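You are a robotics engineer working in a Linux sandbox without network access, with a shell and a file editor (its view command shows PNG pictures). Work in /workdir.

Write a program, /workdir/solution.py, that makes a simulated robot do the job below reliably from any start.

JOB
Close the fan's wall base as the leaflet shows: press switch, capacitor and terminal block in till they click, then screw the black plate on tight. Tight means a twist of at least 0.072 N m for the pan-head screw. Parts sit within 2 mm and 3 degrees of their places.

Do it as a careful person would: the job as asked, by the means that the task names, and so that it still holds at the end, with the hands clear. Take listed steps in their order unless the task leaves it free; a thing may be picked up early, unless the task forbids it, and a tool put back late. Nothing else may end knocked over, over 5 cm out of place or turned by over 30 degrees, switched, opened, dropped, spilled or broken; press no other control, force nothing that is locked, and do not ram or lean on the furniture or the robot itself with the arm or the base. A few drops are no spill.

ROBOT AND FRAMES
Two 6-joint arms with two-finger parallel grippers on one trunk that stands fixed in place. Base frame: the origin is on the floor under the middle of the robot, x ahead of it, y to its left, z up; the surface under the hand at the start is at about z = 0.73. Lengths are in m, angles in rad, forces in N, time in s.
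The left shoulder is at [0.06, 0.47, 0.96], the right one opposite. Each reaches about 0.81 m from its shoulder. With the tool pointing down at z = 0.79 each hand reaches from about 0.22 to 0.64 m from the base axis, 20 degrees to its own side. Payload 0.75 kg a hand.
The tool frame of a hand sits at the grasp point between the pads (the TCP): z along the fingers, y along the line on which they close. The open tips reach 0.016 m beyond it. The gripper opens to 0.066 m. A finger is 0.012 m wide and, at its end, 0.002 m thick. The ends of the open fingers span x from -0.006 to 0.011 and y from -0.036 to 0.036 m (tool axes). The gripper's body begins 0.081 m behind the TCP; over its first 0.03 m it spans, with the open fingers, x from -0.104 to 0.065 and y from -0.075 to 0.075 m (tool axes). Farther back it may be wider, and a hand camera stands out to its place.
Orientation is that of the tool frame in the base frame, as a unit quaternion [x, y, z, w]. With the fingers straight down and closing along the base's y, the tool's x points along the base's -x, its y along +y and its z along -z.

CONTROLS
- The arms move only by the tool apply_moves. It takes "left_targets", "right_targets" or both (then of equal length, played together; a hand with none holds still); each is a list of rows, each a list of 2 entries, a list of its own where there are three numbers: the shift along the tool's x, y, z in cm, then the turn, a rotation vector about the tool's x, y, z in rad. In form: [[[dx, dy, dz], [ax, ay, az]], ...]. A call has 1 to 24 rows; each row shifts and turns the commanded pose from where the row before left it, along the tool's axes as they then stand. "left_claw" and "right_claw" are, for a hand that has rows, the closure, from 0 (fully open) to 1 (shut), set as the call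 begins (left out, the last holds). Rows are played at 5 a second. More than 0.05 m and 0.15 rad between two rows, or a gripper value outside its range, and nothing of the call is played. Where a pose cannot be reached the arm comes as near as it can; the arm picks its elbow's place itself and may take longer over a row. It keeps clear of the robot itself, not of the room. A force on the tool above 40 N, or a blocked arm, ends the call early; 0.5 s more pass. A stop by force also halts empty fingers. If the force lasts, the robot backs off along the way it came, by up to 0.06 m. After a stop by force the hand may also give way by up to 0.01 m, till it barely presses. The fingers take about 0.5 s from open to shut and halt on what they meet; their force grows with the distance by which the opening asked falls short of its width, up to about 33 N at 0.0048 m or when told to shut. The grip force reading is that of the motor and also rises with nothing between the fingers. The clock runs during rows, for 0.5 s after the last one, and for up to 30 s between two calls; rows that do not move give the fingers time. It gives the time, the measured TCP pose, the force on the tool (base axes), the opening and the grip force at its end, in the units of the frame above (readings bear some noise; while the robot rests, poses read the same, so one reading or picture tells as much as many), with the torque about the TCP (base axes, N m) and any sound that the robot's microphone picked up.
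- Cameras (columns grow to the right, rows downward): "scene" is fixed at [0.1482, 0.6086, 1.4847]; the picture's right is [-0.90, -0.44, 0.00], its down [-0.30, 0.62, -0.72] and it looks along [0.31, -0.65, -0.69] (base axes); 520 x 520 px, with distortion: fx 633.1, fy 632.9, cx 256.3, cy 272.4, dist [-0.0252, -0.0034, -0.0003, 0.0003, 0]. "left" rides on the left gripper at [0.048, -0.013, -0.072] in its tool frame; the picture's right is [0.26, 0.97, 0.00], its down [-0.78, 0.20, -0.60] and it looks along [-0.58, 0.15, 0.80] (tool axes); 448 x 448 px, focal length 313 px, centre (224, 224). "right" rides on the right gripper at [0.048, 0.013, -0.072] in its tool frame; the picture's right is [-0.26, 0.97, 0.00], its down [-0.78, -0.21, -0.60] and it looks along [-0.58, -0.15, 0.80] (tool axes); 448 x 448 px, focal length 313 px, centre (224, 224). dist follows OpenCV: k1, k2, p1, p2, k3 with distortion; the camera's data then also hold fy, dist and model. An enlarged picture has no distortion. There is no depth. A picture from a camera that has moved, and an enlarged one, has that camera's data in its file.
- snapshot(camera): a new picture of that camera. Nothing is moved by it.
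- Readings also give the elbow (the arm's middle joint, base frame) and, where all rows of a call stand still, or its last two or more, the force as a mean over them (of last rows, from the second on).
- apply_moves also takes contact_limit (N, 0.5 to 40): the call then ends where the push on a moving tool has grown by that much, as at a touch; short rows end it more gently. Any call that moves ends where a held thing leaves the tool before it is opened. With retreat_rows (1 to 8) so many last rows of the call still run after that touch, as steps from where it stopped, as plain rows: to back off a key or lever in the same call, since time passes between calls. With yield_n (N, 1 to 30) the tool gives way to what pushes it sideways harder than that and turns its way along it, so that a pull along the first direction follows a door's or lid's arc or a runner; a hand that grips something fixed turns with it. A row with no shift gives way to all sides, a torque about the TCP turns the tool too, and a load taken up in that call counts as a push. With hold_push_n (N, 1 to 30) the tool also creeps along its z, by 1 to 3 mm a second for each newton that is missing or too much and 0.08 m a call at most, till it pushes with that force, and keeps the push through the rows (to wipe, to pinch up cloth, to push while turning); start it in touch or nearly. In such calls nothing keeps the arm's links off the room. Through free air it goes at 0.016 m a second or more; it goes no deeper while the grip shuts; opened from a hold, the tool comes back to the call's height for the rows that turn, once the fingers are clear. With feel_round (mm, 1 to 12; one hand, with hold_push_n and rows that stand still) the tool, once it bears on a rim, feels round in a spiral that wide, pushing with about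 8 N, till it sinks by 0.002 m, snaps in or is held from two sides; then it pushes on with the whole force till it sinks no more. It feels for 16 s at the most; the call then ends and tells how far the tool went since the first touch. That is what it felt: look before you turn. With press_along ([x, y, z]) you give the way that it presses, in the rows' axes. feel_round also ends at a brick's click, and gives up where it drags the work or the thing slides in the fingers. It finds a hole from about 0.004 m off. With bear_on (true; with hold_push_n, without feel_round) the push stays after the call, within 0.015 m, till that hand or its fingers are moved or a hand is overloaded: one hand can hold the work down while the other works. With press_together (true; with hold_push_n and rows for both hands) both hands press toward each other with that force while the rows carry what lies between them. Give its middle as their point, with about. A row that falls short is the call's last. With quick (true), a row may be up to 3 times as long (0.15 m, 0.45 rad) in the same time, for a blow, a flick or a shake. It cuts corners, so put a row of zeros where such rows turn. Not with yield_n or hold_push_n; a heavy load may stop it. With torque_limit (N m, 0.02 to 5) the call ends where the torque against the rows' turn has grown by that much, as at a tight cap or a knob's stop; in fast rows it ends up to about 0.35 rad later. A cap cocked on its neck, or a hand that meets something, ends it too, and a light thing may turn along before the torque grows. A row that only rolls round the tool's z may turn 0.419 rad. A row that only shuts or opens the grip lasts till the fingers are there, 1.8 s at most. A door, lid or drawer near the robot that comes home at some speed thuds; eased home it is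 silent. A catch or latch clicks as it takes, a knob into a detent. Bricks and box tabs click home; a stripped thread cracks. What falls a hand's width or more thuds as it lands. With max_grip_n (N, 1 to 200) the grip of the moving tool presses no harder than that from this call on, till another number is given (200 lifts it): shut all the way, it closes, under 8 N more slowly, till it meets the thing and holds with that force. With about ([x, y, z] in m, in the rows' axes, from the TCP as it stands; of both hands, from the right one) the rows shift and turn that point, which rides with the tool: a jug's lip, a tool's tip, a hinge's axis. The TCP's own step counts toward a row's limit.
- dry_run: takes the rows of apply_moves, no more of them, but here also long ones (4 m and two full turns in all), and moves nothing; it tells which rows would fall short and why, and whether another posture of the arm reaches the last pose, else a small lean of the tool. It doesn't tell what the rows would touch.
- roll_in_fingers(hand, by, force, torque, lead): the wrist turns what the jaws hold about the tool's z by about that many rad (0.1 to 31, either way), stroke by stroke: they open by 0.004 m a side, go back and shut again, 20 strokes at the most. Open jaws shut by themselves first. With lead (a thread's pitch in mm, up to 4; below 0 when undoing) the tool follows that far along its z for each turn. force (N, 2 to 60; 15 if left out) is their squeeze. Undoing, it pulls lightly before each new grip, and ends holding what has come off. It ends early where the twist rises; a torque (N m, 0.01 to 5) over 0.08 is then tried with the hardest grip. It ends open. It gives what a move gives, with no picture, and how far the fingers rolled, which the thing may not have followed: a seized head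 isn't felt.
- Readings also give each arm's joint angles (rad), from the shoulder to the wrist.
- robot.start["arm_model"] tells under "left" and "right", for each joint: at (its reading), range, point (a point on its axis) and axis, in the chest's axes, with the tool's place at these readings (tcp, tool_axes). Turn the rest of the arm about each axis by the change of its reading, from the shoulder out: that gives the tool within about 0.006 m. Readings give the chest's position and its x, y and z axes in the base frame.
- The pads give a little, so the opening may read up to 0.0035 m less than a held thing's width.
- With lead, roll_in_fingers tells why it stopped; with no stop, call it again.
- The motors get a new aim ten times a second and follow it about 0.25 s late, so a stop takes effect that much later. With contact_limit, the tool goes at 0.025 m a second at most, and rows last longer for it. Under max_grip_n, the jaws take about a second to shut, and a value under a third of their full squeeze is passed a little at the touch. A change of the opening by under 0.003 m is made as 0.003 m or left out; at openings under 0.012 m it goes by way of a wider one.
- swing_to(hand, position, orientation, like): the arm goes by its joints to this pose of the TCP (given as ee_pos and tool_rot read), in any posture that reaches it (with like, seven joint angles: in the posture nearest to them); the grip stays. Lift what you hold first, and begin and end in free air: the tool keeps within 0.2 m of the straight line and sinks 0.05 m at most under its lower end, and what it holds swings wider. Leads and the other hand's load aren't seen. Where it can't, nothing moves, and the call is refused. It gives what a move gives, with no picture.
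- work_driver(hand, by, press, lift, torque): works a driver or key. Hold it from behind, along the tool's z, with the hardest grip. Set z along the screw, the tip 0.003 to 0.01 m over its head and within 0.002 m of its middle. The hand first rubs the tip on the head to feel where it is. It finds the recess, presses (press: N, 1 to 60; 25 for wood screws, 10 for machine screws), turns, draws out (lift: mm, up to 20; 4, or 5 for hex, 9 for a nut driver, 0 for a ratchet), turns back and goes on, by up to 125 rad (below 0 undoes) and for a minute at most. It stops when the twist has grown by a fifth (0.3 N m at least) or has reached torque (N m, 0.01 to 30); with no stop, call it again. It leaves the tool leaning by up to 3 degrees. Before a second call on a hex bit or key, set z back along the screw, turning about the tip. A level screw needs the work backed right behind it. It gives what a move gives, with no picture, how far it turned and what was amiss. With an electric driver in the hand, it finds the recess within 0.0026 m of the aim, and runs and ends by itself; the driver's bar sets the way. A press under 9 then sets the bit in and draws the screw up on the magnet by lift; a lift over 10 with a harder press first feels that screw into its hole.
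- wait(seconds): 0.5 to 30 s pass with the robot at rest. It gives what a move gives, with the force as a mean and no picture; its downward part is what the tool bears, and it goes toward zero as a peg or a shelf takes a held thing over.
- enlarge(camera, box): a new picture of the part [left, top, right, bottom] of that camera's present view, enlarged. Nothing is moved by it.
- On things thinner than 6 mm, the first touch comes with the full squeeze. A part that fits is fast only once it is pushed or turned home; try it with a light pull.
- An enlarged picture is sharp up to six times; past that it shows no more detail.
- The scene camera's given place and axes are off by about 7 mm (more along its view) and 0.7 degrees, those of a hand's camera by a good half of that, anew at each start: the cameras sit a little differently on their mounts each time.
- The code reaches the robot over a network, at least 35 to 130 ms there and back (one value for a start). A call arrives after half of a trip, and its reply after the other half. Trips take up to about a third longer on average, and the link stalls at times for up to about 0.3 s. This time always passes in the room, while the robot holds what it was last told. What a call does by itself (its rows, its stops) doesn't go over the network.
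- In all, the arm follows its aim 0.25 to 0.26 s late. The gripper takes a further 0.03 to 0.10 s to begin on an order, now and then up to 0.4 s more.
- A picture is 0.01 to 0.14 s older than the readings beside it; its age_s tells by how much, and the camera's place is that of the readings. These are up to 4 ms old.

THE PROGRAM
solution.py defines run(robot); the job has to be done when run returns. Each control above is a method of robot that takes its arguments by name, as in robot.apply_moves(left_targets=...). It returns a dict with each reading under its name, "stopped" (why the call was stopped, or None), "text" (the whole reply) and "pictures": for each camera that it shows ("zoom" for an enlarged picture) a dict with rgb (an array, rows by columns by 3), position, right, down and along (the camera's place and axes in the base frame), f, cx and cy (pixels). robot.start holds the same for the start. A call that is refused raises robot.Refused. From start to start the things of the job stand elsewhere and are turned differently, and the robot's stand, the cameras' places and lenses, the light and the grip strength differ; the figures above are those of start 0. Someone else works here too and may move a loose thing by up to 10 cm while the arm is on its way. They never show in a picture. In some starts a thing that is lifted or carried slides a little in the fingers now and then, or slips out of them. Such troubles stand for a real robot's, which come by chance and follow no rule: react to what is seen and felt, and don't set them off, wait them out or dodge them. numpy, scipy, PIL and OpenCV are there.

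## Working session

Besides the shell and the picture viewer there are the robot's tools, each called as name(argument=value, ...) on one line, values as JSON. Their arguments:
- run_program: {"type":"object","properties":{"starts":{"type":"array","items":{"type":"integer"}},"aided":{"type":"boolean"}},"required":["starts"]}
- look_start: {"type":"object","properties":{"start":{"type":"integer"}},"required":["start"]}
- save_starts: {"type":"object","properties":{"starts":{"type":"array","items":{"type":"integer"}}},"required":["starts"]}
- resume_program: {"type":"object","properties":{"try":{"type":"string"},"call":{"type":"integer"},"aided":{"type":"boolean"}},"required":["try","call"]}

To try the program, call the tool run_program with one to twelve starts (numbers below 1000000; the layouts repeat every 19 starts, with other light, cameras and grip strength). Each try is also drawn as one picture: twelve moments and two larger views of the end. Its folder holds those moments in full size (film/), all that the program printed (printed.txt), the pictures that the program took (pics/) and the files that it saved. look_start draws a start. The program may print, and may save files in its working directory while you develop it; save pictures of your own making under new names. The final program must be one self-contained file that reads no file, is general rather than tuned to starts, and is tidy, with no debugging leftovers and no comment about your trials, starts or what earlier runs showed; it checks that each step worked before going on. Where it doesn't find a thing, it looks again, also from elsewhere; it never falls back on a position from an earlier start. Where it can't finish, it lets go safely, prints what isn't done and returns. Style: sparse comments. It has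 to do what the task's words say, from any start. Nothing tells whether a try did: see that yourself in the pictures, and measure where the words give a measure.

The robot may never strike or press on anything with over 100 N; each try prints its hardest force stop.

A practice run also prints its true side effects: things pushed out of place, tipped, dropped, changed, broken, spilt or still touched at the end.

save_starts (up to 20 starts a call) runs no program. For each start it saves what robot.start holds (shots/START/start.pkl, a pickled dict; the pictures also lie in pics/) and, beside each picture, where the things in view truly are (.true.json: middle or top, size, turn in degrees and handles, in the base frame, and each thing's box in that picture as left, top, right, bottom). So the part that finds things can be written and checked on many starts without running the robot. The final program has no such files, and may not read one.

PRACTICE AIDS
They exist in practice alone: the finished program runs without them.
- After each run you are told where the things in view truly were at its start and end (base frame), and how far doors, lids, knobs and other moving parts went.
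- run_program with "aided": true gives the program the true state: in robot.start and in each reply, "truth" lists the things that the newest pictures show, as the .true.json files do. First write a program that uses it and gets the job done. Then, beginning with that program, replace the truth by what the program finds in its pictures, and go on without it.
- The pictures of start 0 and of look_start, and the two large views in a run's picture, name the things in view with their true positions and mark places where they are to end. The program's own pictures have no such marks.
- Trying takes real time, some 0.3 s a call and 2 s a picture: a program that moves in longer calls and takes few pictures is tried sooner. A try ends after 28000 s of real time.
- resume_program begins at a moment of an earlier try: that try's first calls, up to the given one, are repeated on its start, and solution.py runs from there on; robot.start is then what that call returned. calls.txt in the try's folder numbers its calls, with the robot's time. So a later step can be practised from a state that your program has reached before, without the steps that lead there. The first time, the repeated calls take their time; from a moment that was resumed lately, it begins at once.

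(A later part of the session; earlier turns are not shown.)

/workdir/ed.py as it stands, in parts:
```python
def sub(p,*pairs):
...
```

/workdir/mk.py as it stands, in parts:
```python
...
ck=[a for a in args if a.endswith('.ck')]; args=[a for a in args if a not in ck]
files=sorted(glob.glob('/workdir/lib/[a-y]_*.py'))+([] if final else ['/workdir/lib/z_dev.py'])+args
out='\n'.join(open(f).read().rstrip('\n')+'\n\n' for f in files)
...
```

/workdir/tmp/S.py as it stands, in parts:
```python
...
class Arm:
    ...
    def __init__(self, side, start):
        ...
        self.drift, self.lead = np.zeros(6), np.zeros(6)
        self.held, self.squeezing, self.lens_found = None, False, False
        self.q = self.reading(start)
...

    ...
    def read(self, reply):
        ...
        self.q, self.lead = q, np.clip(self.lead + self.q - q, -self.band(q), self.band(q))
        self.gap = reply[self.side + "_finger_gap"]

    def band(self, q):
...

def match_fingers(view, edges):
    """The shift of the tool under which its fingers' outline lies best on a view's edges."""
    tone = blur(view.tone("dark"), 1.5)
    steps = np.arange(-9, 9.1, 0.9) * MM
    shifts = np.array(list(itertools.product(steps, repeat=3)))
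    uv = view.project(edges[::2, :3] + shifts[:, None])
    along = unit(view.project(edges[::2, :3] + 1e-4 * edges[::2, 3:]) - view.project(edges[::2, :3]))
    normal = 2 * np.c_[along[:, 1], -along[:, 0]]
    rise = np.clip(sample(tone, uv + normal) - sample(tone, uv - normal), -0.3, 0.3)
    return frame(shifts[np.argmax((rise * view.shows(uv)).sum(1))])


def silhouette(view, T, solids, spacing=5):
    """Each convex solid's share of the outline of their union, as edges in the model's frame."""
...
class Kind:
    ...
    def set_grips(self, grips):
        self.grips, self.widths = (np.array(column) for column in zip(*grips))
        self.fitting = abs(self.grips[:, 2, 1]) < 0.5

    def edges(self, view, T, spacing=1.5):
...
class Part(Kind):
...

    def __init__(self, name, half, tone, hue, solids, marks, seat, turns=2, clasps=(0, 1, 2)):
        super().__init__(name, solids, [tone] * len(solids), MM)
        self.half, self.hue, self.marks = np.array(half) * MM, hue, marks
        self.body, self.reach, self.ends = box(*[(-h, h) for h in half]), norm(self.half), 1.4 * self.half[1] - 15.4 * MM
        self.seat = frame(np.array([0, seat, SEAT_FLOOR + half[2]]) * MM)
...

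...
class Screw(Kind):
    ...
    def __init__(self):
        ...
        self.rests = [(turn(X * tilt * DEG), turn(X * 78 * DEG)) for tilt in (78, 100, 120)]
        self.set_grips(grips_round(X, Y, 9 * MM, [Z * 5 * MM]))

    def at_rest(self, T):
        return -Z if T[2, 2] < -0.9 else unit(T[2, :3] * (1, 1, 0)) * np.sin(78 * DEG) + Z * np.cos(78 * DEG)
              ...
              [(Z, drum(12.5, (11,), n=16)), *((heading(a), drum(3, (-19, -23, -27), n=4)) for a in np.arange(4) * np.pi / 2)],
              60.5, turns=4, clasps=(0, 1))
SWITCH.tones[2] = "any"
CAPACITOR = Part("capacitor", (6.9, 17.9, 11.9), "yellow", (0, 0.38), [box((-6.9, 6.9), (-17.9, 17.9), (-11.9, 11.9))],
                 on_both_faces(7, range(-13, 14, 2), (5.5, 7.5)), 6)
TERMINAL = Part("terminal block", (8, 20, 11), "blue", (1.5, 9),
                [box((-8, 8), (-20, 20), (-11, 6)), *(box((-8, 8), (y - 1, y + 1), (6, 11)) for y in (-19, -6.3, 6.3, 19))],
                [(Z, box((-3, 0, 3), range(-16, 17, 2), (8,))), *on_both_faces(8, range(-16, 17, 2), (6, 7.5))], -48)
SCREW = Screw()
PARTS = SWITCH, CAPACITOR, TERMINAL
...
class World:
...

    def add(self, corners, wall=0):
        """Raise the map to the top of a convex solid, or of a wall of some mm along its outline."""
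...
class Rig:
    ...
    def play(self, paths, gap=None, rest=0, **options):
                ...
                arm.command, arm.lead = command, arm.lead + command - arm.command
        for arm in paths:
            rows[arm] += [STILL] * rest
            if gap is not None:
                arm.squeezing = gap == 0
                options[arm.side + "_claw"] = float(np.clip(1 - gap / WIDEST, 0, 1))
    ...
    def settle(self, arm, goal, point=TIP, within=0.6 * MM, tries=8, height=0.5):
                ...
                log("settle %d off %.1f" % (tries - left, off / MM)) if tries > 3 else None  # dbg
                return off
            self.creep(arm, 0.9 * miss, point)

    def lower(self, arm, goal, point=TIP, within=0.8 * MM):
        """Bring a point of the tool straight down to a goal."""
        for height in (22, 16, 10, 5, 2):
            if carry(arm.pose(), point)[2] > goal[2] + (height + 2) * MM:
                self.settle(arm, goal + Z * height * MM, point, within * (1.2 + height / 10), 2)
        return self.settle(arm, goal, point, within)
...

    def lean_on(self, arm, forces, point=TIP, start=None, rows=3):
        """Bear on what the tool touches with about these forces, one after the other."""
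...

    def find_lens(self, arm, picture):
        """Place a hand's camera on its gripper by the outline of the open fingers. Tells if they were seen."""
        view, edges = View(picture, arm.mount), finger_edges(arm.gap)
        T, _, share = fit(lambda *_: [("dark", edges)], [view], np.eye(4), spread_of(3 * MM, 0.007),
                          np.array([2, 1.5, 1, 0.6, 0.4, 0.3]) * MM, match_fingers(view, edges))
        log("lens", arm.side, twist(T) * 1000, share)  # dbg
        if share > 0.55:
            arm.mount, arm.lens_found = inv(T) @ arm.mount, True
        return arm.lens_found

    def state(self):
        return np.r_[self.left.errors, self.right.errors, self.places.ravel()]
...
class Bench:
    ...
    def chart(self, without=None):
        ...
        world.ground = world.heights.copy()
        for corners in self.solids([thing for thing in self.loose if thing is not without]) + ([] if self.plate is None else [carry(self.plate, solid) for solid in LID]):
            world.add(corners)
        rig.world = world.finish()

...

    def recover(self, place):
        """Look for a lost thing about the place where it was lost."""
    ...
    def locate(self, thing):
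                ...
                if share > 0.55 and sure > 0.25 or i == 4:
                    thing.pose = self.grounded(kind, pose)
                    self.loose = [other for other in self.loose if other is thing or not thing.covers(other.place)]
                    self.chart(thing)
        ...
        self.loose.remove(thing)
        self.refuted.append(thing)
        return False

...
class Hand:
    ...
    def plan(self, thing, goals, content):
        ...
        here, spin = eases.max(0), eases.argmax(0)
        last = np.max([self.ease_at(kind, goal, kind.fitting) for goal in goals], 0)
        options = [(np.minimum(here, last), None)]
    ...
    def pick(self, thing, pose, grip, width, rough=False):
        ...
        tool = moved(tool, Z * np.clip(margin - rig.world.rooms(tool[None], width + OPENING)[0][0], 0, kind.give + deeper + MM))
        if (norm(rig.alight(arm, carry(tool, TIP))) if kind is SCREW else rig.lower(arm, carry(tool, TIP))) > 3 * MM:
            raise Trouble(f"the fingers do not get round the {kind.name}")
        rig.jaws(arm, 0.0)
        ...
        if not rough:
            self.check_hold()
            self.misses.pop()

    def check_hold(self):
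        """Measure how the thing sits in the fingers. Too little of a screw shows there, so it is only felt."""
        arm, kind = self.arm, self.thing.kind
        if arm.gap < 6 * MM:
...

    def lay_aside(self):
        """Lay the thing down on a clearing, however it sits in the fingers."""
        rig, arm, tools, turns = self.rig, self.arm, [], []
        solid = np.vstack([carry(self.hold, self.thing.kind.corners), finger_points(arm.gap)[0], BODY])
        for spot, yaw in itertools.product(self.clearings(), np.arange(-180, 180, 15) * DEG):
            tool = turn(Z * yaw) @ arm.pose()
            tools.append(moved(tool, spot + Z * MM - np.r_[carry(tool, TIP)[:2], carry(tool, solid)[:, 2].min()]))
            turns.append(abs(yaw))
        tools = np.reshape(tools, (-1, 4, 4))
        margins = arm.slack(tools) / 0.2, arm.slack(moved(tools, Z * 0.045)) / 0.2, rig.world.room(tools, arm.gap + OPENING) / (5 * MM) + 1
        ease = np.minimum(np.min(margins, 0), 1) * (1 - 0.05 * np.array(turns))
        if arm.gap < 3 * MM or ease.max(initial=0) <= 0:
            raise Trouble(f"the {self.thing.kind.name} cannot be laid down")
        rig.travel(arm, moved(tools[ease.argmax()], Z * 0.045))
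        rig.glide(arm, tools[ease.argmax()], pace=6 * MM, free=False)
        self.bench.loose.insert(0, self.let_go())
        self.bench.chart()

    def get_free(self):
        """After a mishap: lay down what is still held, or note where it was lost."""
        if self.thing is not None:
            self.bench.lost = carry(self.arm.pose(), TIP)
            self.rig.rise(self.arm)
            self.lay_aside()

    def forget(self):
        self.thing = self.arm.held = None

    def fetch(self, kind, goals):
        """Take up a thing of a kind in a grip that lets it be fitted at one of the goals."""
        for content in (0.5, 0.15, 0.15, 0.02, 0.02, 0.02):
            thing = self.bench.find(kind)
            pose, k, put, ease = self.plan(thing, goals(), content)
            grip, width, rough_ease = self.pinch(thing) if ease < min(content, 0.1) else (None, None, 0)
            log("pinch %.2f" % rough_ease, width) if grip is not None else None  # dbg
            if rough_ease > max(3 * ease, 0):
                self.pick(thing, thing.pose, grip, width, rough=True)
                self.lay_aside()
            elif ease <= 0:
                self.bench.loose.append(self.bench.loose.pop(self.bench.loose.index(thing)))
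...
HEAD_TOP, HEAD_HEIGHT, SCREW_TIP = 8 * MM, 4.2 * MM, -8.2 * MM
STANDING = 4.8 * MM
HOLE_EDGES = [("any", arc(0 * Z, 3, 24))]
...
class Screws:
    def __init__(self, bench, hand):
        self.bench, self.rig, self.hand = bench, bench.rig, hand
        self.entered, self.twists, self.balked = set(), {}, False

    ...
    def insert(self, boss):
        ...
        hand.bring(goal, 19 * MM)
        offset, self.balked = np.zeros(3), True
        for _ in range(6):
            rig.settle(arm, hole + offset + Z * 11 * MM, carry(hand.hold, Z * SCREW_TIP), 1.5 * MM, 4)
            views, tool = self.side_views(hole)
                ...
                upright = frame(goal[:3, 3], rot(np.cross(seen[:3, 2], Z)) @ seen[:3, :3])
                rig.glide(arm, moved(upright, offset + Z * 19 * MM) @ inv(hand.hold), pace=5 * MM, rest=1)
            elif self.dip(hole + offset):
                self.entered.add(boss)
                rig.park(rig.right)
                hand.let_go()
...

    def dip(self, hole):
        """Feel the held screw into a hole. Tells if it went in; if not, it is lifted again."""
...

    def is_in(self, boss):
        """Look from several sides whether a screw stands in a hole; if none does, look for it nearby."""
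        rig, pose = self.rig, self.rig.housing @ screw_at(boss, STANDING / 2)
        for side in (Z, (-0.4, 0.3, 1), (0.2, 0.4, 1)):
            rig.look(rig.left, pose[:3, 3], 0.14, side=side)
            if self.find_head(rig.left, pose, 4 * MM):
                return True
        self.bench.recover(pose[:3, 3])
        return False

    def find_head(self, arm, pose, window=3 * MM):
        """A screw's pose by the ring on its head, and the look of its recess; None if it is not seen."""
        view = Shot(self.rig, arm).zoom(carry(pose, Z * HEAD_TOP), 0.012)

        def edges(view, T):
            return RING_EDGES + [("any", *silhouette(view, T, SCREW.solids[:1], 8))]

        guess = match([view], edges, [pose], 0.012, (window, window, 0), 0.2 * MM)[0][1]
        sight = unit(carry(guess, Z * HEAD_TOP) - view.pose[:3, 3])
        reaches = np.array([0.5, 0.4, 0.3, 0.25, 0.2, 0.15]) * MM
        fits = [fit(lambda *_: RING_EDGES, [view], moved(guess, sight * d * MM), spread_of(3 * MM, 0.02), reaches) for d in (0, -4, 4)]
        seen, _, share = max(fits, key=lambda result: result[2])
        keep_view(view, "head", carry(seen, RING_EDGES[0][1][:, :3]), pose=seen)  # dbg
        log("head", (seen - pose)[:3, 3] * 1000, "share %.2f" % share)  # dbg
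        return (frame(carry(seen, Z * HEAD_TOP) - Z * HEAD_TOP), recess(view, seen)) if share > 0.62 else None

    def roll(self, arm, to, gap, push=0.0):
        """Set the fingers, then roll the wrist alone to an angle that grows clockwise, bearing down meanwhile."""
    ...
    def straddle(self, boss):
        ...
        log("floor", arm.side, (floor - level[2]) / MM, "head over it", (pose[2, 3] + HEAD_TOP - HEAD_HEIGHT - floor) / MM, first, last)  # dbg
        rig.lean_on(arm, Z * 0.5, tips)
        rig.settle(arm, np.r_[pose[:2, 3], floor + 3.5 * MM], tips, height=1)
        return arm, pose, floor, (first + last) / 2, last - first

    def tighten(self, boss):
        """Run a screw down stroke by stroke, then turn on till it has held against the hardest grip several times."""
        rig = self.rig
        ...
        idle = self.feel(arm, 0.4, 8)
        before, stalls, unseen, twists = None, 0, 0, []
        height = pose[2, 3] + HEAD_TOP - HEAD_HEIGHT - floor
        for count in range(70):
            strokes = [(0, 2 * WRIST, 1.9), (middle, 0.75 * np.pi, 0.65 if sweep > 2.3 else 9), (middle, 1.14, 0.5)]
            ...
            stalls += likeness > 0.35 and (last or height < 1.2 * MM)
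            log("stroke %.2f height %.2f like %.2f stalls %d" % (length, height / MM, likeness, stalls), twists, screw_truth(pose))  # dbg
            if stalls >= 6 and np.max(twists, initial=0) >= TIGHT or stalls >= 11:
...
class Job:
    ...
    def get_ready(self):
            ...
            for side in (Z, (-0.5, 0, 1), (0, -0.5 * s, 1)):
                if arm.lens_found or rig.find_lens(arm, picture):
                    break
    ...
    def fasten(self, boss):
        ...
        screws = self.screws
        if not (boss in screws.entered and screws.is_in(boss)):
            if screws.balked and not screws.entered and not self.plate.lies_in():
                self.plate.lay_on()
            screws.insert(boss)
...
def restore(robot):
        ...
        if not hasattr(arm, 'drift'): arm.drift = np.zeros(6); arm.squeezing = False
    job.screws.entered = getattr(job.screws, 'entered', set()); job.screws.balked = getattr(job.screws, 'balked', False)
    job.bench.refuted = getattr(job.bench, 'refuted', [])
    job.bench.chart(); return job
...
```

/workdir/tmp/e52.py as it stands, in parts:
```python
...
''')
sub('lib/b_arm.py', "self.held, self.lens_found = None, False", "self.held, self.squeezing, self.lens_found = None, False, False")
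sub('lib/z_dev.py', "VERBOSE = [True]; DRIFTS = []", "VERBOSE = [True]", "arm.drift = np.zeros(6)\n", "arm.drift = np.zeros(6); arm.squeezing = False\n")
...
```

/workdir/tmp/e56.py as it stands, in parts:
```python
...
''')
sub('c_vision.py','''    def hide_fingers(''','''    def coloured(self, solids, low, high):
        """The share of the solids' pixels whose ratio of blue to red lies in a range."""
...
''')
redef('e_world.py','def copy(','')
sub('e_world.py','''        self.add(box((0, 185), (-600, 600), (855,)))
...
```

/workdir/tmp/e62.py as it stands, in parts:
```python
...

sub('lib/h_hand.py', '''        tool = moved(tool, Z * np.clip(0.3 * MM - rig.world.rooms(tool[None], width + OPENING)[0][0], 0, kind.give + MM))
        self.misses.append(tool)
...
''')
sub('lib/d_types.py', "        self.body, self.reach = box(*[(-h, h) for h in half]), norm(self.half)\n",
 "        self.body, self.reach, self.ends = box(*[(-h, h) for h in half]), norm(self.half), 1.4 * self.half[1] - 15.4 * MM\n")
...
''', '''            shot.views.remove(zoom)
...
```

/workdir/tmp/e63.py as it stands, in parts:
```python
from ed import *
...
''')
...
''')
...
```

```bash
cd /workdir && grep -ah "=== DONE 1[01]" runs/057_start*/out.txt | cut -c1-70; cat > tmp/e64.py <<'EOF'
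from ed import *
# lens
redef('c_vision.py','def match_fingers(','''
def match_fingers(view, edges):
    """The shift of the tool under which its fingers' outline lies best on a view's edges."""
    tone, points = blur(view.tone("dark"), 1.5), edges[::2, :3]
    along = unit(view.project(points + 1e-4 * edges[::2, 3:]) - view.project(points))
    normal, scores = 2 * np.c_[along[:, 1], -along[:, 0]], []
    shifts = box(range(-11, 12), range(-11, 12), range(-17, 18))
    for some in np.array_split(shifts, 8):
        uv = view.project(points + some[:, None])
        rise = np.clip(sample(tone, uv + normal) - sample(tone, uv - normal), -0.3, 0.3)
        scores.append((rise * view.shows(uv)).sum(1))
    return frame(shifts[np.concatenate(scores).argmax()])
''')
redef('f_rig.py','def find_lens(','''
    def find_lens(self, arm, picture):
        """Place a hand's camera on its gripper by the outline of the open fingers. Tells if they were seen well."""
        view, edges = View(picture, from_twist(np.array(MOUNTS[arm.side]))), finger_edges(arm.gap)
        T, _, share = fit(lambda *_: [("dark", edges)], [view], np.eye(4), spread_of(3 * MM, 0.007),
                          np.array([2, 1.5, 1, 0.6, 0.4, 0.3]) * MM, match_fingers(view, edges))
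        log("lens", arm.side, twist(T) * 1000, share)  # dbg
        if share > max(arm.lens_match, 0.5):
            arm.mount, arm.lens_match = inv(T) @ view.pose, share
        return arm.lens_match > 0.7
''')
sub('b_arm.py','self.held, self.squeezing, self.lens_found = None, False, False','self.held, self.squeezing, self.lens_match = None, False, 0.0',
 '''        self.gap = reply[self.side + "_finger_gap"]
''','''        self.gap, self.force = reply[self.side + "_finger_gap"], np.array(reply[self.side + "_contact_force"])
''')
sub('j_job.py','''                if arm.lens_found or rig.find_lens(arm, picture):''','''                if rig.find_lens(arm, picture):''')
# settle
sub('f_rig.py','''                return off
            self.creep(arm, 0.9 * miss, point)
''','''                return off
            self.creep(arm, 0.9 * miss, point)
            FORCES.append(norm(arm.force))  # dbg
            if norm(arm.force) > 28:
                log("blocked", arm.side, arm.q, arm.force, miss * 1000, "apart %.0f room %.0f" % (self.apart(arm, arm.q) / MM, self.clearance(arm, arm.q) / MM))  # dbg
                self.reset(arm)
                raise Trouble(f"the {arm.side} hand is blocked")
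''','''                for arm in paths:
                    self.reset(arm)
                raise''','''                for arm in paths:
                    log("stop", arm.side, arm.q, arm.force, twist(arm.pose()), "apart %.0f room %.0f" % (self.apart(arm, arm.q) / MM, self.clearance(arm, arm.q) / MM))  # dbg
                    self.reset(arm)
                raise''',
'''    def lean_on(self''','''    def descend(self, arm, goal, point):
        """Creep down toward a goal with a light push, which is taken back if something bars the way. Gives the place reached."""
        places, commands = [carry(arm.pose(), point)], [arm.command]
        while places[-1][2] > goal[2] + 0.5 * MM and len(places) < 9:
            self.creep(arm, np.clip(goal - places[-1], np.array((-0.7, -0.7, -2.2)) * MM, 0.7 * MM), point, free=False)
            places.append(carry(arm.pose(), point))
            commands.append(arm.command)
            if len(places) > 2 and (places[-3] - places[-1])[2] < 0.7 * MM:
                self.play({arm: [commands[-3]]})
                break
        log("   descend", np.array(places)[:, 2] * 1000 - goal[2] * 1000, (places[-1] - goal)[:2] * 1000, arm.force)  # dbg
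        return places[-1]

    def lean_on(self''')
open('lib/z_dev.py','a').write('FORCES = []\n')
# kinds
sub('d_types.py','''        self.fitting = abs(self.grips[:, 2, 1]) < 0.5
''','''        self.fitting = np.where(abs(self.grips[:, 2, 1]) < 0.5, 1.0, 0.0)
''','marks, seat, turns=2','marks, seat, ends, turns=2',
'norm(self.half), 1.4 * self.half[1] - 15.4 * MM','norm(self.half), ends * MM',
'''        self.set_grips(grips_round(X, Y, 9 * MM, [Z * 5 * MM]))
''','''        self.set_grips(grips_round(X, Y, 9 * MM, [Z * 5 * MM]))
        self.fitting *= np.interp(angle(self.grips[:, :3, 2], -Z) / DEG, (40, 45, 50, 55), (1, 0.7, 0.35, 0.15))
''','60.5, turns=4','seat=60.5, ends=8.1, turns=4','(5.5, 7.5)), 6)','(5.5, 7.5)), seat=6, ends=9.7)','(6, 7.5))], -48)','(6, 7.5))],\n                seat=-48, ends=12.6)')
# world
redef('e_world.py','def add(','''
    def add(self, corners, wall=0, up=Z):
        """Raise the map to the top of a convex solid, which faces up, or of a wall of some mm along its outline."""
        uv = self.cells(corners)
        low = np.clip(uv.min(0) - wall - 2, 0, None).astype(int)
        patch = self.heights[low[1]:max(int(uv[:, 1].max()) + wall + 3, 0), low[0]:max(int(uv[:, 0].max()) + wall + 3, 0)]
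        if patch.size:
            mask, hull = np.zeros(patch.shape, np.uint8), cv2.convexHull(np.round((uv - low) * 8).astype(np.int32))
            if wall:
                cv2.polylines(mask, [hull], True, 1, wall - 1, shift=3)
            else:
                cv2.fillConvexPoly(mask, hull, 1, shift=3)
            x, y = (self.ORIGIN[i] + (low[i] + np.arange(patch.shape[1 - i])) * MM for i in (0, 1))
            top = ((corners @ up).max() - up[0] * x - up[1] * y[:, None]) / up[2]
            np.maximum(patch, top, out=patch, where=mask > 0)
''')
sub('g_bench.py','''        for corners in self.solids([thing for thing in self.loose if thing is not without]) + ([] if self.plate is None else [carry(self.plate, solid) for solid in LID]):
            world.add(corners)
''','''        for corners in self.solids([thing for thing in self.loose if thing is not without]):
            world.add(corners)
        if self.plate is not None:
            for corners in LID:
                world.add(carry(self.plate, corners), up=self.plate[:3, 2])
''','''    def recover(self, place):''','''    def mislay(self, kind, place):
        """Note that a thing may have come to lie under a place, to be looked for there first."""
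        self.lost = np.r_[place[:2], min(self.rig.world.level(place, self.rig.world.ground) + 0.4 * kind.reach, place[2])]
        self.loose = [thing for thing in self.loose if thing.plain or norm(thing.place - self.lost) > 0.01]
        self.loose.insert(0, Thing(kind, frame(self.lost), plain=0))

    def recover(self, place):''',
'''        self.refuted.append(thing)
''','''        self.refuted += [thing] if thing.plain else []
''','''                    thing.pose = self.grounded(kind, pose)
''','''                    thing.pose, thing.plain = self.grounded(kind, pose), thing.plain or share
''')
# hand
sub('h_hand.py','''last = np.max([self.ease_at(kind, goal, kind.fitting) for goal in goals], 0)''','''last = kind.fitting * np.max([self.ease_at(kind, goal, kind.fitting > 0) for goal in goals], 0)''',
'''        if (norm(rig.alight(arm, carry(tool, TIP))) if kind is SCREW else rig.lower(arm, carry(tool, TIP))) > 3 * MM:
''','''        miss = norm(rig.alight(arm, carry(tool, TIP)) * (1, 1, 0.65)) if kind is SCREW else rig.lower(arm, carry(tool, TIP))
        if miss > 3 * MM:
''','''        self.check_hold()
        tool = pose @ inv(self.hold)
        ends''','''        self.check_hold()
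        self.check_room(pose)

    def check_room(self, pose):
        tool = pose @ inv(self.hold)
        ends''')
redef('h_hand.py','def lay_aside(','''
    def lay_aside(self):
        """Lay the thing down on a clearing, however it sits in the fingers."""
        rig, arm, tools, merits = self.rig, self.arm, [], []
        here, corners = arm.pose(), carry(self.hold, self.thing.kind.corners)
        solid = np.vstack([corners, finger_points(arm.gap)[0], BODY])
        for spot, yaw, righting in itertools.product(self.clearings(), np.arange(-180, 180, 15) * DEG, (0, 0.4, 0.8)):
            tool = turn(Z * yaw) @ turn(righting * np.cross(Z, here[:3, 2])) @ here
            tools.append(moved(tool, spot + Z * MM - np.r_[carry(tool, TIP)[:2], carry(tool, solid)[:, 2].min()]))
            fall = carry(tools[-1], corners)[:, 2].min() - spot[2]
            merits.append((1 - 0.05 * abs(yaw) - 0.1 * righting) / (1 + fall / 0.01))
        tools = np.reshape(tools, (-1, 4, 4))
        margins = arm.slack(tools) / 0.2, arm.slack(moved(tools, Z * 0.045)) / 0.2, rig.world.room(tools, arm.gap + OPENING) / (5 * MM) + 1
        ease = np.minimum(np.min(margins, 0), 1) * merits
        if arm.gap < 3 * MM or ease.max(initial=0) <= 0:
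            raise Trouble(f"the {self.thing.kind.name} cannot be laid down")
        log("lay aside", twist(tools[ease.argmax()]), ease.max())  # dbg
        rig.travel(arm, moved(tools[ease.argmax()], Z * 0.045))
        rig.glide(arm, tools[ease.argmax()], pace=6 * MM, free=False)
        self.bench.loose.insert(0, self.let_go())
        self.bench.chart()
''')
redef('h_hand.py','def get_free(','''
    def get_free(self):
        """After a mishap: lay down what is still held."""
        if self.thing is not None and self.arm.gap > 3 * MM:
            self.bench.lost = carry(self.arm.pose(), TIP)
            self.rig.rise(self.arm)
            self.lay_aside()
        self.forget()
''')
redef('h_hand.py','def forget(','''
    def forget(self):
        """Note where the thing was lost."""
        if self.thing is not None:
            self.bench.mislay(self.thing.kind, carry(self.arm.pose(), TIP))
        self.thing = self.arm.held = None
''')
sub('h_hand.py','''    def get_free(self):''','''    def move_away(self, thing):
        """Take a thing in any grip and lay it on a clearing."""
        grip, width, ease = self.pinch(thing)
        if ease > 0:
            self.pick(thing, thing.pose, grip, width, rough=True)
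            self.lay_aside()

    def get_free(self):''',
'''            grip, width, rough_ease = self.pinch(thing) if ease < min(content, 0.1) else (None, None, 0)
            log("pinch %.2f" % rough_ease, width) if grip is not None else None  # dbg
            if rough_ease > max(3 * ease, 0):
                self.pick(thing, thing.pose, grip, width, rough=True)
                self.lay_aside()
''','''            if ease < min(content, 0.1) and self.pinch(thing)[2] > max(3 * ease, 0):
                log("pinch")  # dbg
                self.move_away(thing)
''')
# screws
sub('i_screws.py','self.entered, self.twists, self.balked = set(), {}, False','self.tried, self.twists = set(), {}',
'''        offset, self.balked = np.zeros(3), True
        for _ in range(6):
''','''        self.tried.add(boss)
        offset = np.zeros(3)
        for count in range(5):
''','''                rig.glide(arm, moved(upright, offset + Z * 19 * MM) @ inv(hand.hold), pace=5 * MM, rest=1)
            elif self.dip(hole + offset):
                self.entered.add(boss)
''','''                hand.check_room(upright)
                rig.glide(arm, moved(upright, offset + Z * 19 * MM) @ inv(hand.hold), pace=5 * MM, rest=1)
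            elif self.dip(hole + offset, 0.8 * count):
''')
redef('i_screws.py','def dip(','''
    def dip(self, hole, first):
        """Feel the held screw into a hole, trying round it from a first heading. Tells if it went in; if not, it is lifted again."""
        rig, arm = self.rig, self.rig.left
        tip = carry(self.hand.hold, Z * SCREW_TIP)
        for aside in [0 * Z] + [1.5 * MM * heading(first + a) for a in np.arange(4) * np.pi / 2]:
            if carry(arm.pose(), tip)[2] < hole[2] + MM:
                rig.settle(arm, np.r_[carry(arm.pose(), tip)[:2], hole[2] + 2 * MM], tip, MM, 2, 1)
            rig.lower(arm, hole + aside + Z * 1.8 * MM, tip, 0.5 * MM)
            log("   dip from", (carry(arm.pose(), tip) - hole) * 1000, "aside", aside * 1000)  # dbg
            entry = rig.descend(arm, hole + aside - Z * 2.7 * MM, tip)
            if entry[2] < hole[2] - 1.5 * MM:
                if rig.descend(arm, np.r_[entry[:2], hole[2] - 7.5 * MM], tip)[2] > hole[2] - ENTERED:
                    rig.feel_round(arm, 5, 2 * MM)
                    log("   felt to", (carry(arm.pose(), tip) - hole) * 1000)  # dbg
                    rig.settle(arm, np.r_[entry[:2], carry(arm.pose(), tip)[2]], tip, MM, 2)
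                break
        self.hand.check_hold()
        depth = (hole - carry(arm.pose(), tip))[2]
        log("   dip", (carry(arm.pose(), tip) - hole) * 1000)  # dbg
        keep_view(Shot(rig, rig.right).zoom(hole + Z * 0.008, 0.022), "in")  # dbg
        if depth < ENTERED:
            rig.glide(arm, moved(arm.pose(), Z * (depth + 0.011)), pace=4 * MM, rest=1, free=False)
        return depth >= ENTERED
''')
redef('i_screws.py','def is_in(','''
    def is_in(self, boss):
        """Look from several sides whether a screw stands in a hole; if none does, one may have toppled there."""
        rig, bench, pose = self.rig, self.bench, self.rig.housing @ screw_at(boss, STANDING / 2)
        for side in (Z, (-0.4, 0.3, 1), (0.2, 0.4, 1)):
            rig.look(rig.left, pose[:3, 3], 0.14, side=side)
            if self.find_head(rig.left, pose, 4 * MM):
                bench.loose = [thing for thing in bench.loose if norm((thing.place - pose[:3, 3])[:2]) > 7 * MM]
                bench.chart()
                return True
        bench.mislay(SCREW, pose[:3, 3] + Z * 5 * MM)
        return False

    def clear_round(self, boss):
        """Take away a screw that lies beside the one in a hole."""
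        rig, bench, standing = self.rig, self.bench, Thing(SCREW, screw_at(boss, STANDING))
        place = carry(rig.housing, standing.place)
        rig.park(rig.right)
        bench.fitted.append(standing)
        try:
            bench.recover(place)
            for thing in list(bench.loose):
                if norm(thing.place - place) < 0.025 and thing in bench.loose and bench.locate(thing):
                    self.hand.move_away(thing)
        finally:
            bench.fitted.remove(standing)
''')
sub('i_screws.py','STANDING = 4.8 * MM','STANDING, ENTERED = 4.8 * MM, 4.7 * MM',
'''        rig.lean_on(arm, Z * 0.5, tips)
''','''        rig.lean_on(arm, Z * 0.5, tips)
        if floor > level[2] + 3.8 * MM:
            rig.rise(arm)
            self.clear_round(boss)
            raise Trouble("something kept the fingers off the plate")
''','''        before, stalls, unseen, twists = None, 0, 0, []
''','''        origin, before, stalls, unseen, twists = pose, None, 0, 0, []
''','''            height = pose[2, 3] + HEAD_TOP - HEAD_HEIGHT - floor
            likeness''','''            if norm((pose - origin)[:2, 3]) > 8 * MM:
                raise Trouble("the housing is being dragged along")
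            height = pose[2, 3] + HEAD_TOP - HEAD_HEIGHT - floor
            likeness''','''likeness, stalls), twists,''','''likeness, stalls), (pose - origin)[:2, 3] * 1000, np.array(twists),''')
sub('j_job.py','''        if not (boss in screws.entered and screws.is_in(boss)):
            if screws.balked and not screws.entered and not self.plate.lies_in():
''','''        if not (boss in screws.tried and screws.is_in(boss)):
            if screws.tried and not screws.twists and not self.plate.lies_in():
''')
sub('z_dev.py',"    job.screws.entered = getattr(job.screws, 'entered', set()); job.screws.balked = getattr(job.screws, 'balked', False)\n","    job.screws.tried = getattr(job.screws, 'tried', set())\n")
EOF
PYTHONPATH=. python tmp/e64.py && OUT=tmp/S.py python mk.py && cd tmp && python -c "
from S import *
print(SCREW.fitting.round(2)[:72]); print([k.ends for k in PARTS])
import time
w=World(); t=time.time(); w.add(box((100,400),(-300,240),(900,))); print(time.time()-t, w.heights.max(), w.heights.dtype)
"
```

```text
=== DONE 10 fastening screw 4 cpu 9 rss 226 plate [421, 31, 796] y-94 
=== DONE 11 putting the board back cpu 1 rss 226 plate [504, -42, 796]
=== DONE 10 fastening screw 4 cpu 6 rss 233 plate [421, 36, 796] y-91 
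=== DONE 11 putting the board back cpu 2 rss 233 plate [553, -37, 796]
=== DONE 10 fastening screw 4 cpu 8 rss 225 plate [408, 45, 796] y-93 
=== DONE 11 putting the board back cpu 1 rss 225 plate [455, -142, 796
=== DONE 10 fastening screw 4 cpu 5 rss 249 plate [418, 31, 796] y-94 
=== DONE 11 putting the board back cpu 1 rss 249 plate [499, -87, 796]
=== DONE 10 fastening screw 4 cpu 18 rss 299 plate [427, 43, 796] y-95
=== DONE 11 putting the board back cpu 1 rss 299 plate [457, -100, 796
=== DONE 10 fastening screw 4 cpu 6 rss 229 plate [411, 34, 796] y-94 
=== DONE 11 putting the board back cpu 1 rss 229 plate [445, -85, 796]
[0.15 0.15 0.15 0.15 0.15 0.15 0.15 0.15 0.15 0.15 0.15 0.15 0.15 0.15 0.15 0.15 0.15 0.15 0.15 0.15 0.15 0.15 0.15 0.15 0.15 0.15 0.15 0.15 0.15 0.15 0.15 0.15 0.15 0.15 0.15 0.15 0.15 0.15 0.15
 0.15 0.15 0.15 0.15 0.15 0.35 0.7  1.   1.   1.   1.   1.   1.   1.   1.   1.   1.   1.   1.   1.   1.   1.   1.   1.   0.7  0.35 0.15 0.15 0.15 0.15 0.15 0.15 0.15]
[0.0081, 0.0097, 0.0126]
0.0017275810241699219 0.9 float32
```

```bash
cd /workdir && grep -a "plate\|TROUBLE" runs/057_start2/out.txt | sed -n '/STEP 6/,$p' | cut -c1-220 | tail -50; cat tmp/kv.py
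```

```text
plate [ 474.1  -166.12  691.36  258.9    56.68  -37.45] share 0.28
plate spot [ 0.36 -0.28  0.69 -0.05 -0.11 -3.07] score 0.27 share 0.22
plate spot [ 0.47 -0.18  0.7  -0.07 -0.04 -0.05] score 0.35 share 0.31
plate spot [ 0.26 -0.29  0.69  0.02 -0.05  0.08] score 0.22 share 0.25
plate spot [ 0.43  0.03  0.74  0.02 -0.04 -0.08] score 0.38 share 0.64
plate [433.17  26.68 735.01  21.48 -19.01 -77.55] share 0.52
plate spot [ 0.46 -0.16  0.72  0.23  0.21 -0.02] score 0.58 share 1.00
plate [ 457.96 -162.91  716.44  225.47  203.58  -21.51] share 0.87
TROUBLE laying the plate on : the plate cannot be gripped where it lies call 659 
plate spot [ 0.47 -0.17  0.69  0.11  0.05 -0.11] score 0.39 share 0.28
plate spot [ 0.47 -0.17  0.69  0.24  0.06 -0.04] score 0.44 share 0.67
plate [ 475.3  -166.49  690.43  254.42   41.33  -41.21] share 0.28
plate spot [ 0.36 -0.29  0.68 -0.07 -0.2  -3.07] score 0.26 share 0.25
plate spot [ 0.46 -0.17  0.71  0.08  0.14 -0.03] score 0.36 share 0.50
plate [ 458.14 -162.69  716.02  224.33  200.61  -22.36] share 0.88
TROUBLE laying the plate on : the plate cannot be gripped where it lies call 686 
plate spot [ 0.47 -0.18  0.69 -0.13 -0.03 -0.1 ] score 0.40 share 0.47
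plate spot [ 0.47 -0.17  0.69  0.23  0.06 -0.04] score 0.43 share 0.66
plate [ 473.92 -166.76  693.11  244.51   56.07  -41.68] share 0.27
plate spot [ 0.36 -0.28  0.69 -0.05 -0.15 -3.06] score 0.26 share 0.19
plate spot [ 0.46 -0.18  0.68 -0.02 -0.    0.  ] score 0.36 share 0.36
plate spot [ 0.38 -0.47  0.68 -0.    0.   -1.81] score 0.22 share 0.48
plate spot [ 0.44  0.03  0.74  0.02 -0.06 -0.08] score 0.39 share 0.67
plate [432.93  26.79 734.95  22.22 -17.47 -77.86] share 0.46
plate spot [ 0.46 -0.16  0.72  0.22  0.21 -0.02] score 0.62 share 1.00
plate [ 457.96 -162.81  716.29  225.4   203.3   -21.04] share 0.86
TROUBLE laying the plate on : the plate cannot be gripped where it lies call 725 
plate spot [ 0.47 -0.18  0.69 -0.13 -0.03 -0.1 ] score 0.40 share 0.45
plate spot [ 0.47 -0.17  0.69  0.23  0.05 -0.04] score 0.43 share 0.62
plate [ 470.31 -166.23  697.34  235.58   88.69  -36.1 ] share 0.31
plate spot [ 0.37 -0.28  0.69  0.06 -0.   -3.06] score 0.25 share 0.18
plate spot [ 0.47 -0.17  0.71 -0.03 -0.03 -0.05] score 0.35 share 0.34
plate spot [ 0.26 -0.29  0.69  0.01 -0.05  0.09] score 0.23 share 0.25
plate spot [ 0.43  0.03  0.74  0.02 -0.01 -0.08] score 0.35 share 0.66
plate [432.14  27.67 733.64   6.23  -1.3  -77.87] share 0.46
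plate spot [ 0.46 -0.16  0.72  0.23  0.21 -0.02] score 0.62 share 1.00
plate [ 458.05 -162.96  716.35  224.16  201.25  -21.54] share 0.86
TROUBLE laying the plate on : the plate cannot be gripped where it lies call 764 
plate spot [ 0.47 -0.17  0.69 -0.03  0.12 -0.1 ] score 0.38 share 0.40
plate spot [ 0.47 -0.17  0.69  0.24  0.05 -0.04] score 0.43 share 0.67
plate [ 475.56 -166.99  690.35  255.48   36.27  -41.66] share 0.28
plate spot [ 0.37 -0.28  0.69  0.02 -0.16 -3.08] score 0.25 share 0.19
plate spot [ 0.46 -0.18  0.68 -0.03  0.01  0.  ] score 0.35 share 0.37
plate spot [ 0.39 -0.47  0.69 -0.   -0.08 -1.81] score 0.22 share 0.49
plate spot [ 0.43  0.03  0.74  0.01 -0.02 -0.08] score 0.37 share 0.67
plate [434.23  26.38 732.74 -20.48 -35.57 -87.97] share 0.53
plate spot [ 0.46 -0.16  0.72  0.23  0.21 -0.02] score 0.59 share 1.00
plate [ 457.81 -162.92  716.12  224.68  203.47  -22.72] share 0.85
TROUBLE laying the plate on : the plate cannot be gripped where it lies call 803 
=== FAILED 6 laying the plate on cpu 18 rss 220 plate [466, -176, 778] y-92 t17; block [433, 89, 763] y86 t0; capacitor [429, 34, 772] y-95 t0; block [425, -19, 771] y-94 t0; screw [447, 385, 742] y-57 t78; screw [473, 2
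"""kv.py run/log.pkl tag,tag [first n] -> out.png of kept views with their points"""
from S import *
ims=[]
for path in sys.argv[1].split(','):
  for d in pickle.load(open('/workdir/runs/'+path,'rb')):
    if d['tag'] in sys.argv[2].split(','):
        p=d['views'][-1]; v=View(p,p['pose']); v.rgb=255*(v.rgb/255)**.7
        pts=d.get('points',())
        if 'kind' in d and 'pose' in d: pts=carry(d['pose'],[k for k in (*PARTS,SCREW) if k.name==d['kind']][0].corners)
        im=overlay(v,pts[::2] if len(pts)>60 else pts,k=float(os.environ.get('K',.8))); cv2.putText(im,'%s %s'%(d['tag'],d.get('call','')),(5,18),0,.6,(255,255,0),2); ims.append(im)
if len(sys.argv)>3: ims=ims[int(sys.argv[3]):][:int(sys.argv[4])]
print(len(ims)); sheet('out.png',ims,int(os.environ.get('C',4)))
```

```bash
cd /workdir && grep -ah "^plate \[" runs/057_start{0,3,4,5,8,9,12,15}/out.txt | cut -c1-120; grep -ah "^plate spot" runs/057_start{0,3,4,5,8,9,12,15}/out.txt | cut -c1-120;  cat > tmp/t66.py <<'EOF'
from S import *
import time
L=[d for d in pickle.load(open('/workdir/runs/057_start2/log.pkl','rb')) if d['tag']=='plate']
print(len(L))
true=from_twist(np.array([458.05,-162.96,716.35,224.16,201.25,-21.54])/1000); tm=carry(true,PLATE_MIDDLE); print(tm)
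def rough(view,near):
    poses = [flat_frame(*near[:2], yaw, near[2] - PLATE_TOP * MM) for yaw in np.arange(0, 360, 5) * DEG]
    guess, score = match_level(view, LID[:1], "dark", poses, PLATE_TOP * MM, 0.12, 3 * MM)
    fits = [fit_plate([view], guess, (0.005, 0.005, 0.003 * k, 0.03 * k, 0.03 * k, 0.05), (5 + 3 * k) * MM) for k in (1, 5)]
    pose, _, share = max(fits, key=lambda result: result[2])
    if share<.8:
        middle=carry(guess,PLATE_MIDDLE)
        poses=[frame(middle+Z*rise, guess[:3,:3] @ rot((a,b,c))) @ frame(-PLATE_MIDDLE) for rise in (0,.015,.03) for a in (-.22,0,.22) for b in (-.25,0,.25) for c in (-.08,0,.08)]
        poses.insert(0,guess)
        best=[]
        for T in poses: pass
        guess2, score2 = match_level(view, LID[:1], "dark", poses, PLATE_TOP * MM, 0.04, 3 * MM)
        fits.append(fit_plate([view], guess2, (0.005, 0.005, 0.01, 0.1, 0.1, 0.05), 10 * MM))
    pose2, _, share2 = max(fits, key=lambda result: result[2])
    return share, share2, pose2
ims=[]
for d in L[:14]:
    p=d['views'][-1]; v=View(p,p['pose'],d['white']); v.hide_fingers(d['tool'],d['gap'],.7*MM)
    near=v.on_level(np.array([215.,190]),0.742)
    t=time.time(); s1,s2,T=rough(v,near)
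    print(near.round(2), '%.2f %.2f'%(s1,s2), (carry(T,PLATE_MIDDLE)-tm)*1000, angle(T[:3,2],true[:3,2])/DEG, '%.1fs'%(time.time()-t))
    ims.append(overlay(v,carry(T,LID_EDGES[0][1][::3,:3]),k=.7))
sheet('out.png',ims,5)
EOF
cd tmp && python t66.py
```

```text
plate [  471.23  -305.67   680.85   -11.48    20.37 -1634.36] share 0.59
plate [  366.35  -232.2    682.26    -4.51     6.74 -1700.13] share 0.78
plate [  411.47  -421.23   684.12    12.01   -29.33 -1098.52] share 0.67
plate [  336.68  -293.85   682.78    -4.5     -6.89 -1148.59] share 0.82
plate [ 450.89 -480.95  684.86   -0.52   -5.34 -260.97] share 0.99
plate [ 376.59 -481.29  685.41  -10.91   -4.09 -277.78] share 0.73
plate [ 384.82 -306.3   682.84   -4.56   -6.52 -312.07] share 0.78
plate [  451.48  -409.18   681.34     0.49    11.99 -1244.29] share 0.57
plate [  344.86  -284.71   683.3     -2.54     5.94 -1299.14] share 0.76
plate [ 473.66 -428.11  680.7    -0.88    2.88  136.94] share 0.60
plate [ 401.83 -296.03  681.69    3.88   -4.25   92.57] share 0.69
plate [ 462.01 -400.12  679.14    1.92    1.01    9.08] share 0.65
plate [ 396.28 -275.79  682.12    4.34   -0.1   -48.01] share 0.91
plate [ 550.78 -357.04  681.67    7.78   19.35  -11.31] share 0.81
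plate [ 411.42 -277.29  682.63    3.86    4.75   -8.15] share 0.96
plate [ 461.65 -457.48  681.34    7.27    3.91  -11.81] share 0.95
plate [ 394.06 -274.14  682.18    5.62   -0.11  -60.47] share 0.89
plate spot [ 0.47 -0.31  0.68 -0.02 -0.02 -1.64] score 0.43 share 0.68
plate spot [ 0.37 -0.23  0.68  0.02  0.01 -1.7 ] score 0.46 share 0.75
plate spot [ 0.41 -0.42  0.68  0.01 -0.01 -1.1 ] score 0.52 share 0.96
plate spot [ 0.34 -0.29  0.68  0.01 -0.   -1.15] score 0.36 share 0.86
plate spot [ 0.45 -0.48  0.68  0.   -0.01 -0.26] score 0.62 share 1.00
plate spot [ 0.38 -0.48  0.68  0.   -0.   -0.28] score 0.66 share 0.98
plate spot [ 0.38 -0.31  0.68  0.   -0.   -0.31] score 0.61 share 0.99
plate spot [ 0.45 -0.41  0.68  0.    0.   -1.25] score 0.50 share 0.92
plate spot [ 0.34 -0.28  0.68  0.01  0.   -1.3 ] score 0.32 share 0.80
plate spot [ 0.47 -0.43  0.68  0.01  0.01  0.14] score 0.48 share 1.00
plate spot [ 0.4  -0.3   0.68  0.01  0.    0.09] score 0.68 share 0.98
plate spot [ 0.46 -0.4   0.68  0.01  0.01  0.01] score 0.60 share 1.00
plate spot [ 0.4  -0.28  0.68  0.01  0.01 -0.05] score 0.63 share 0.96
plate spot [ 0.55 -0.36  0.68  0.01  0.01 -0.01] score 0.77 share 1.00
plate spot [ 0.41 -0.28  0.68  0.01  0.01 -0.01] score 0.70 share 1.00
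plate spot [ 0.46 -0.46  0.68  0.01  0.01 -0.01] score 0.54 share 1.00
plate spot [ 0.39 -0.27  0.68  0.01  0.01 -0.06] score 0.69 share 0.98
41
[ 0.47 -0.18  0.77]
[ 0.33 -0.22  0.74] 0.88 0.88 [-143.03  -40.07  -29.  ] 20.09531966271898 0.1s
[ 0.41 -0.27  0.74] 0.97 0.97 [-59.21 -98.64 -30.05] 16.957693792833428 0.1s
[ 0.47 -0.15  0.74] 0.99 0.99 [ 0.01 -0.25 -0.19] 0.11949247798078057 0.1s
[ 0.38 -0.25  0.74] 0.65 0.65 [  5.85  -4.7  -24.55] 8.790876637284061 0.2s
[ 0.32 -0.19  0.74] 0.22 0.22 [-106.08 -104.05  -30.14] 20.334958456834045 0.2s
[ 0.47 -0.28  0.74] 0.33 0.52 [ -0.41 -13.5   -9.68] 12.006437596412201 0.2s
[ 0.33 -0.35  0.74] 0.45 0.45 [ -87.48 -291.25  -30.87] 17.182250593405087 0.2s
[0.43 0.03 0.74] 0.34 0.67 [-37.31 199.67  20.25] 16.270977098312308 0.3s
[ 0.42 -0.13  0.74] 1.00 1.00 [ 0.14 -0.28  0.26] 0.6163721742317834 0.1s
[ 0.47 -0.18  0.74] 0.30 0.74 [-4.97 -0.49  0.  ] 21.187743712651507 0.2s
[ 0.38 -0.25  0.74] 0.64 0.64 [  5.57  -4.66 -24.38] 8.283578209212394 0.2s
[ 0.32 -0.19  0.74] 0.20 0.20 [-106.46 -100.85  -21.93] 16.837213641220202 0.2s
[ 0.47 -0.28  0.74] 0.32 0.32 [  5.58   2.   -24.74] 35.86731731622035 0.3s
[ 0.33 -0.35  0.74] 0.25 0.27 [-208.74 -126.45  -27.55] 35.461816332530425 0.2s
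```

```bash
cd /workdir/tmp && cat > t67.py <<'EOF'
from S import *
import glob
P=np.vstack([pear(14,PLATE_TOP)[:,:3]])
LBL=box((-10,0,10),range(58,104,6),(60.3,))
def dark(view,T):
    g=view.rgb.mean(2); a,b=(view.project(carry(T,p)) for p in (P,LBL))
    a=sample(g,a[view.shows(a)]); b=sample(g,b[view.shows(b)])
    return np.median(a), np.percentile(a,80), (np.percentile(b,60) if len(b) else -1), np.median(g)
for f in sorted(glob.glob('../runs/05[237]_start*/log*.pkl')):
    try: L=[d for d in pickle.load(open(f,'rb')) if d['tag']=='plate']
    except Exception: continue
    for d in L[:20]:
        p=d['views'][-1]; v=View(p,p['pose'],d['white']); v.hide_fingers(d['tool'],d['gap'],.7*MM)
        T,_,share=fit_plate([v], d['pose'], (0.005, 0.005, 0.008, 0.08, 0.08, 0.03), 4 * MM)
        if share>.45: print(f[8:30], carry(T,PLATE_MIDDLE).round(2), '%.2f'%share, np.round(dark(v,T)))
EOF
python t67.py 2>&1 | tail -90
```

```text
052_start0/log.pkl [ 0.47 -0.31  0.74] 0.67 [ 66.  88. 170.  82.]
052_start1/log.pkl [ 0.4  -0.35  0.74] 0.77 [ 52.  83. 141.  68.]
052_start2/log.pkl [ 0.43 -0.45  0.75] 0.74 [ 66.  85. 175.  73.]
052_start2/log.pkl [ 0.33 -0.44  0.74] 0.73 [ 64.  95. 164.  80.]
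052_start3/log.pkl [ 0.41 -0.42  0.74] 0.96 [ 55.  77. 183.  83.]
052_start4/log.pkl [ 0.45 -0.48  0.74] 1.00 [ 36.  57. 141.  65.]
052_start5/log.pkl [ 0.45 -0.41  0.74] 0.92 [ 52.  72. 151.  74.]
052_start5/log.pkl [ 0.45 -0.41  0.74] 0.96 [ 37.  45. 127.  78.]
052_start6/log.pkl [ 0.46 -0.35  0.74] 1.00 [ 37.  68. 137.  68.]
052_start6/log.pkl [ 0.46 -0.35  0.74] 1.00 [ 28.  38. 140.  72.]
052_start7/log.pkl [ 0.42 -0.36  0.74] 1.00 [ 56.  87. 184.  88.]
052_start8/log.pkl [ 0.48 -0.43  0.74] 1.00 [ 39.  53. 135.  64.]
052_start9/log.pkl [ 0.46 -0.4   0.74] 1.00 [ 50.  76. 151.  72.]
053_start10/log.pkl [ 0.42 -0.29  0.74] 0.72 [ 97. 119. 199. 100.]
053_start11/log.pkl [ 0.52 -0.35  0.74] 1.00 [ 47.  84. 201.  80.]
053_start12/log.pkl [ 0.55 -0.36  0.74] 1.00 [ 56.  89. 211.  96.]
053_start13/log.pkl [ 0.46 -0.4   0.74] 1.00 [ 60.  83. 183.  83.]
053_start14/log.pkl [ 0.45 -0.4   0.74] 1.00 [ 45.  71. 161.  70.]
053_start15/log.pkl [ 0.46 -0.46  0.74] 1.00 [ 59.  81. 191.  81.]
053_start16/log.pkl [ 0.47 -0.35  0.74] 0.83 [ 56.  87. 166.  74.]
053_start17/log.pkl [ 0.48 -0.34  0.74] 0.83 [ 64.  84. 162.  87.]
053_start18/log.pkl [ 0.42 -0.43  0.74] 0.80 [ 59.  87. 124.  75.]
057_start0/log01.pkl [ 0.47 -0.31  0.74] 0.66 [ 67.  88. 170.  82.]
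057_start0/log06.pkl [ 0.37 -0.23  0.74] 0.74 [ 73.  99. 186.  91.]
057_start12/log01.pkl [ 0.55 -0.36  0.74] 1.00 [ 56.  91. 214.  96.]
057_start12/log06.pkl [ 0.41 -0.28  0.74] 1.00 [ 80. 121. 237. 103.]
057_start15/log01.pkl [ 0.46 -0.46  0.74] 1.00 [ 58.  80. 175.  78.]
057_start15/log06.pkl [ 0.39 -0.28  0.74] 0.98 [ 58.  86. 173.  73.]
057_start2/log.pkl [ 0.33 -0.22  0.74] 0.88 [ 68.  92. 176.  85.]
057_start2/log.pkl [ 0.41 -0.28  0.74] 0.97 [ 60.  88. 173.  77.]
057_start2/log.pkl [ 0.48 -0.18  0.75] 0.66 [ 31.  35. 170.  83.]
057_start2/log.pkl [ 0.38 -0.47  0.74] 0.46 [63. 78. -1. 78.]
057_start2/log.pkl [ 0.47 -0.18  0.77] 1.00 [ 30.  34. 168.  91.]
057_start2/log.pkl [ 0.48 -0.18  0.75] 0.66 [ 30.  34. 167.  81.]
057_start2/log.pkl [0.43 0.02 0.8 ] 0.64 [ 88. 132. 169.  89.]
057_start2/log.pkl [ 0.47 -0.18  0.77] 1.00 [ 28.  34. 166.  91.]
057_start2/log.pkl [ 0.48 -0.18  0.75] 0.67 [ 31.  34. 170.  82.]
057_start2/log.pkl [ 0.47 -0.18  0.77] 0.88 [ 32.  41. 120.  78.]
057_start2/log01.pkl [ 0.43 -0.45  0.75] 0.75 [ 66.  86. 172.  73.]
057_start3/log01.pkl [ 0.41 -0.42  0.74] 0.96 [ 54.  75. 183.  84.]
057_start3/log06.pkl [ 0.34 -0.29  0.74] 0.86 [ 70. 100. 190.  84.]
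057_start4/log01.pkl [ 0.45 -0.48  0.74] 1.00 [ 37.  57. 151.  65.]
057_start4/log01.pkl [ 0.38 -0.48  0.74] 0.98 [ 48.  78. 173.  68.]
057_start4/log06.pkl [ 0.38 -0.31  0.74] 0.99 [ 47.  70. 138.  65.]
057_start5/log01.pkl [ 0.45 -0.41  0.74] 0.92 [ 51.  72. 160.  73.]
057_start5/log06.pkl [ 0.34 -0.29  0.74] 0.80 [ 67.  91. 169.  76.]
057_start8/log01.pkl [ 0.48 -0.43  0.74] 1.00 [ 41.  57. 149.  68.]
057_start8/log06.pkl [ 0.4  -0.3   0.74] 0.98 [ 46.  73. 149.  62.]
057_start9/log01.pkl [ 0.46 -0.4   0.74] 1.00 [ 45.  66. 141.  64.]
057_start9/log06.pkl [ 0.4  -0.28  0.74] 0.96 [ 55.  87. 154.  69.]
```

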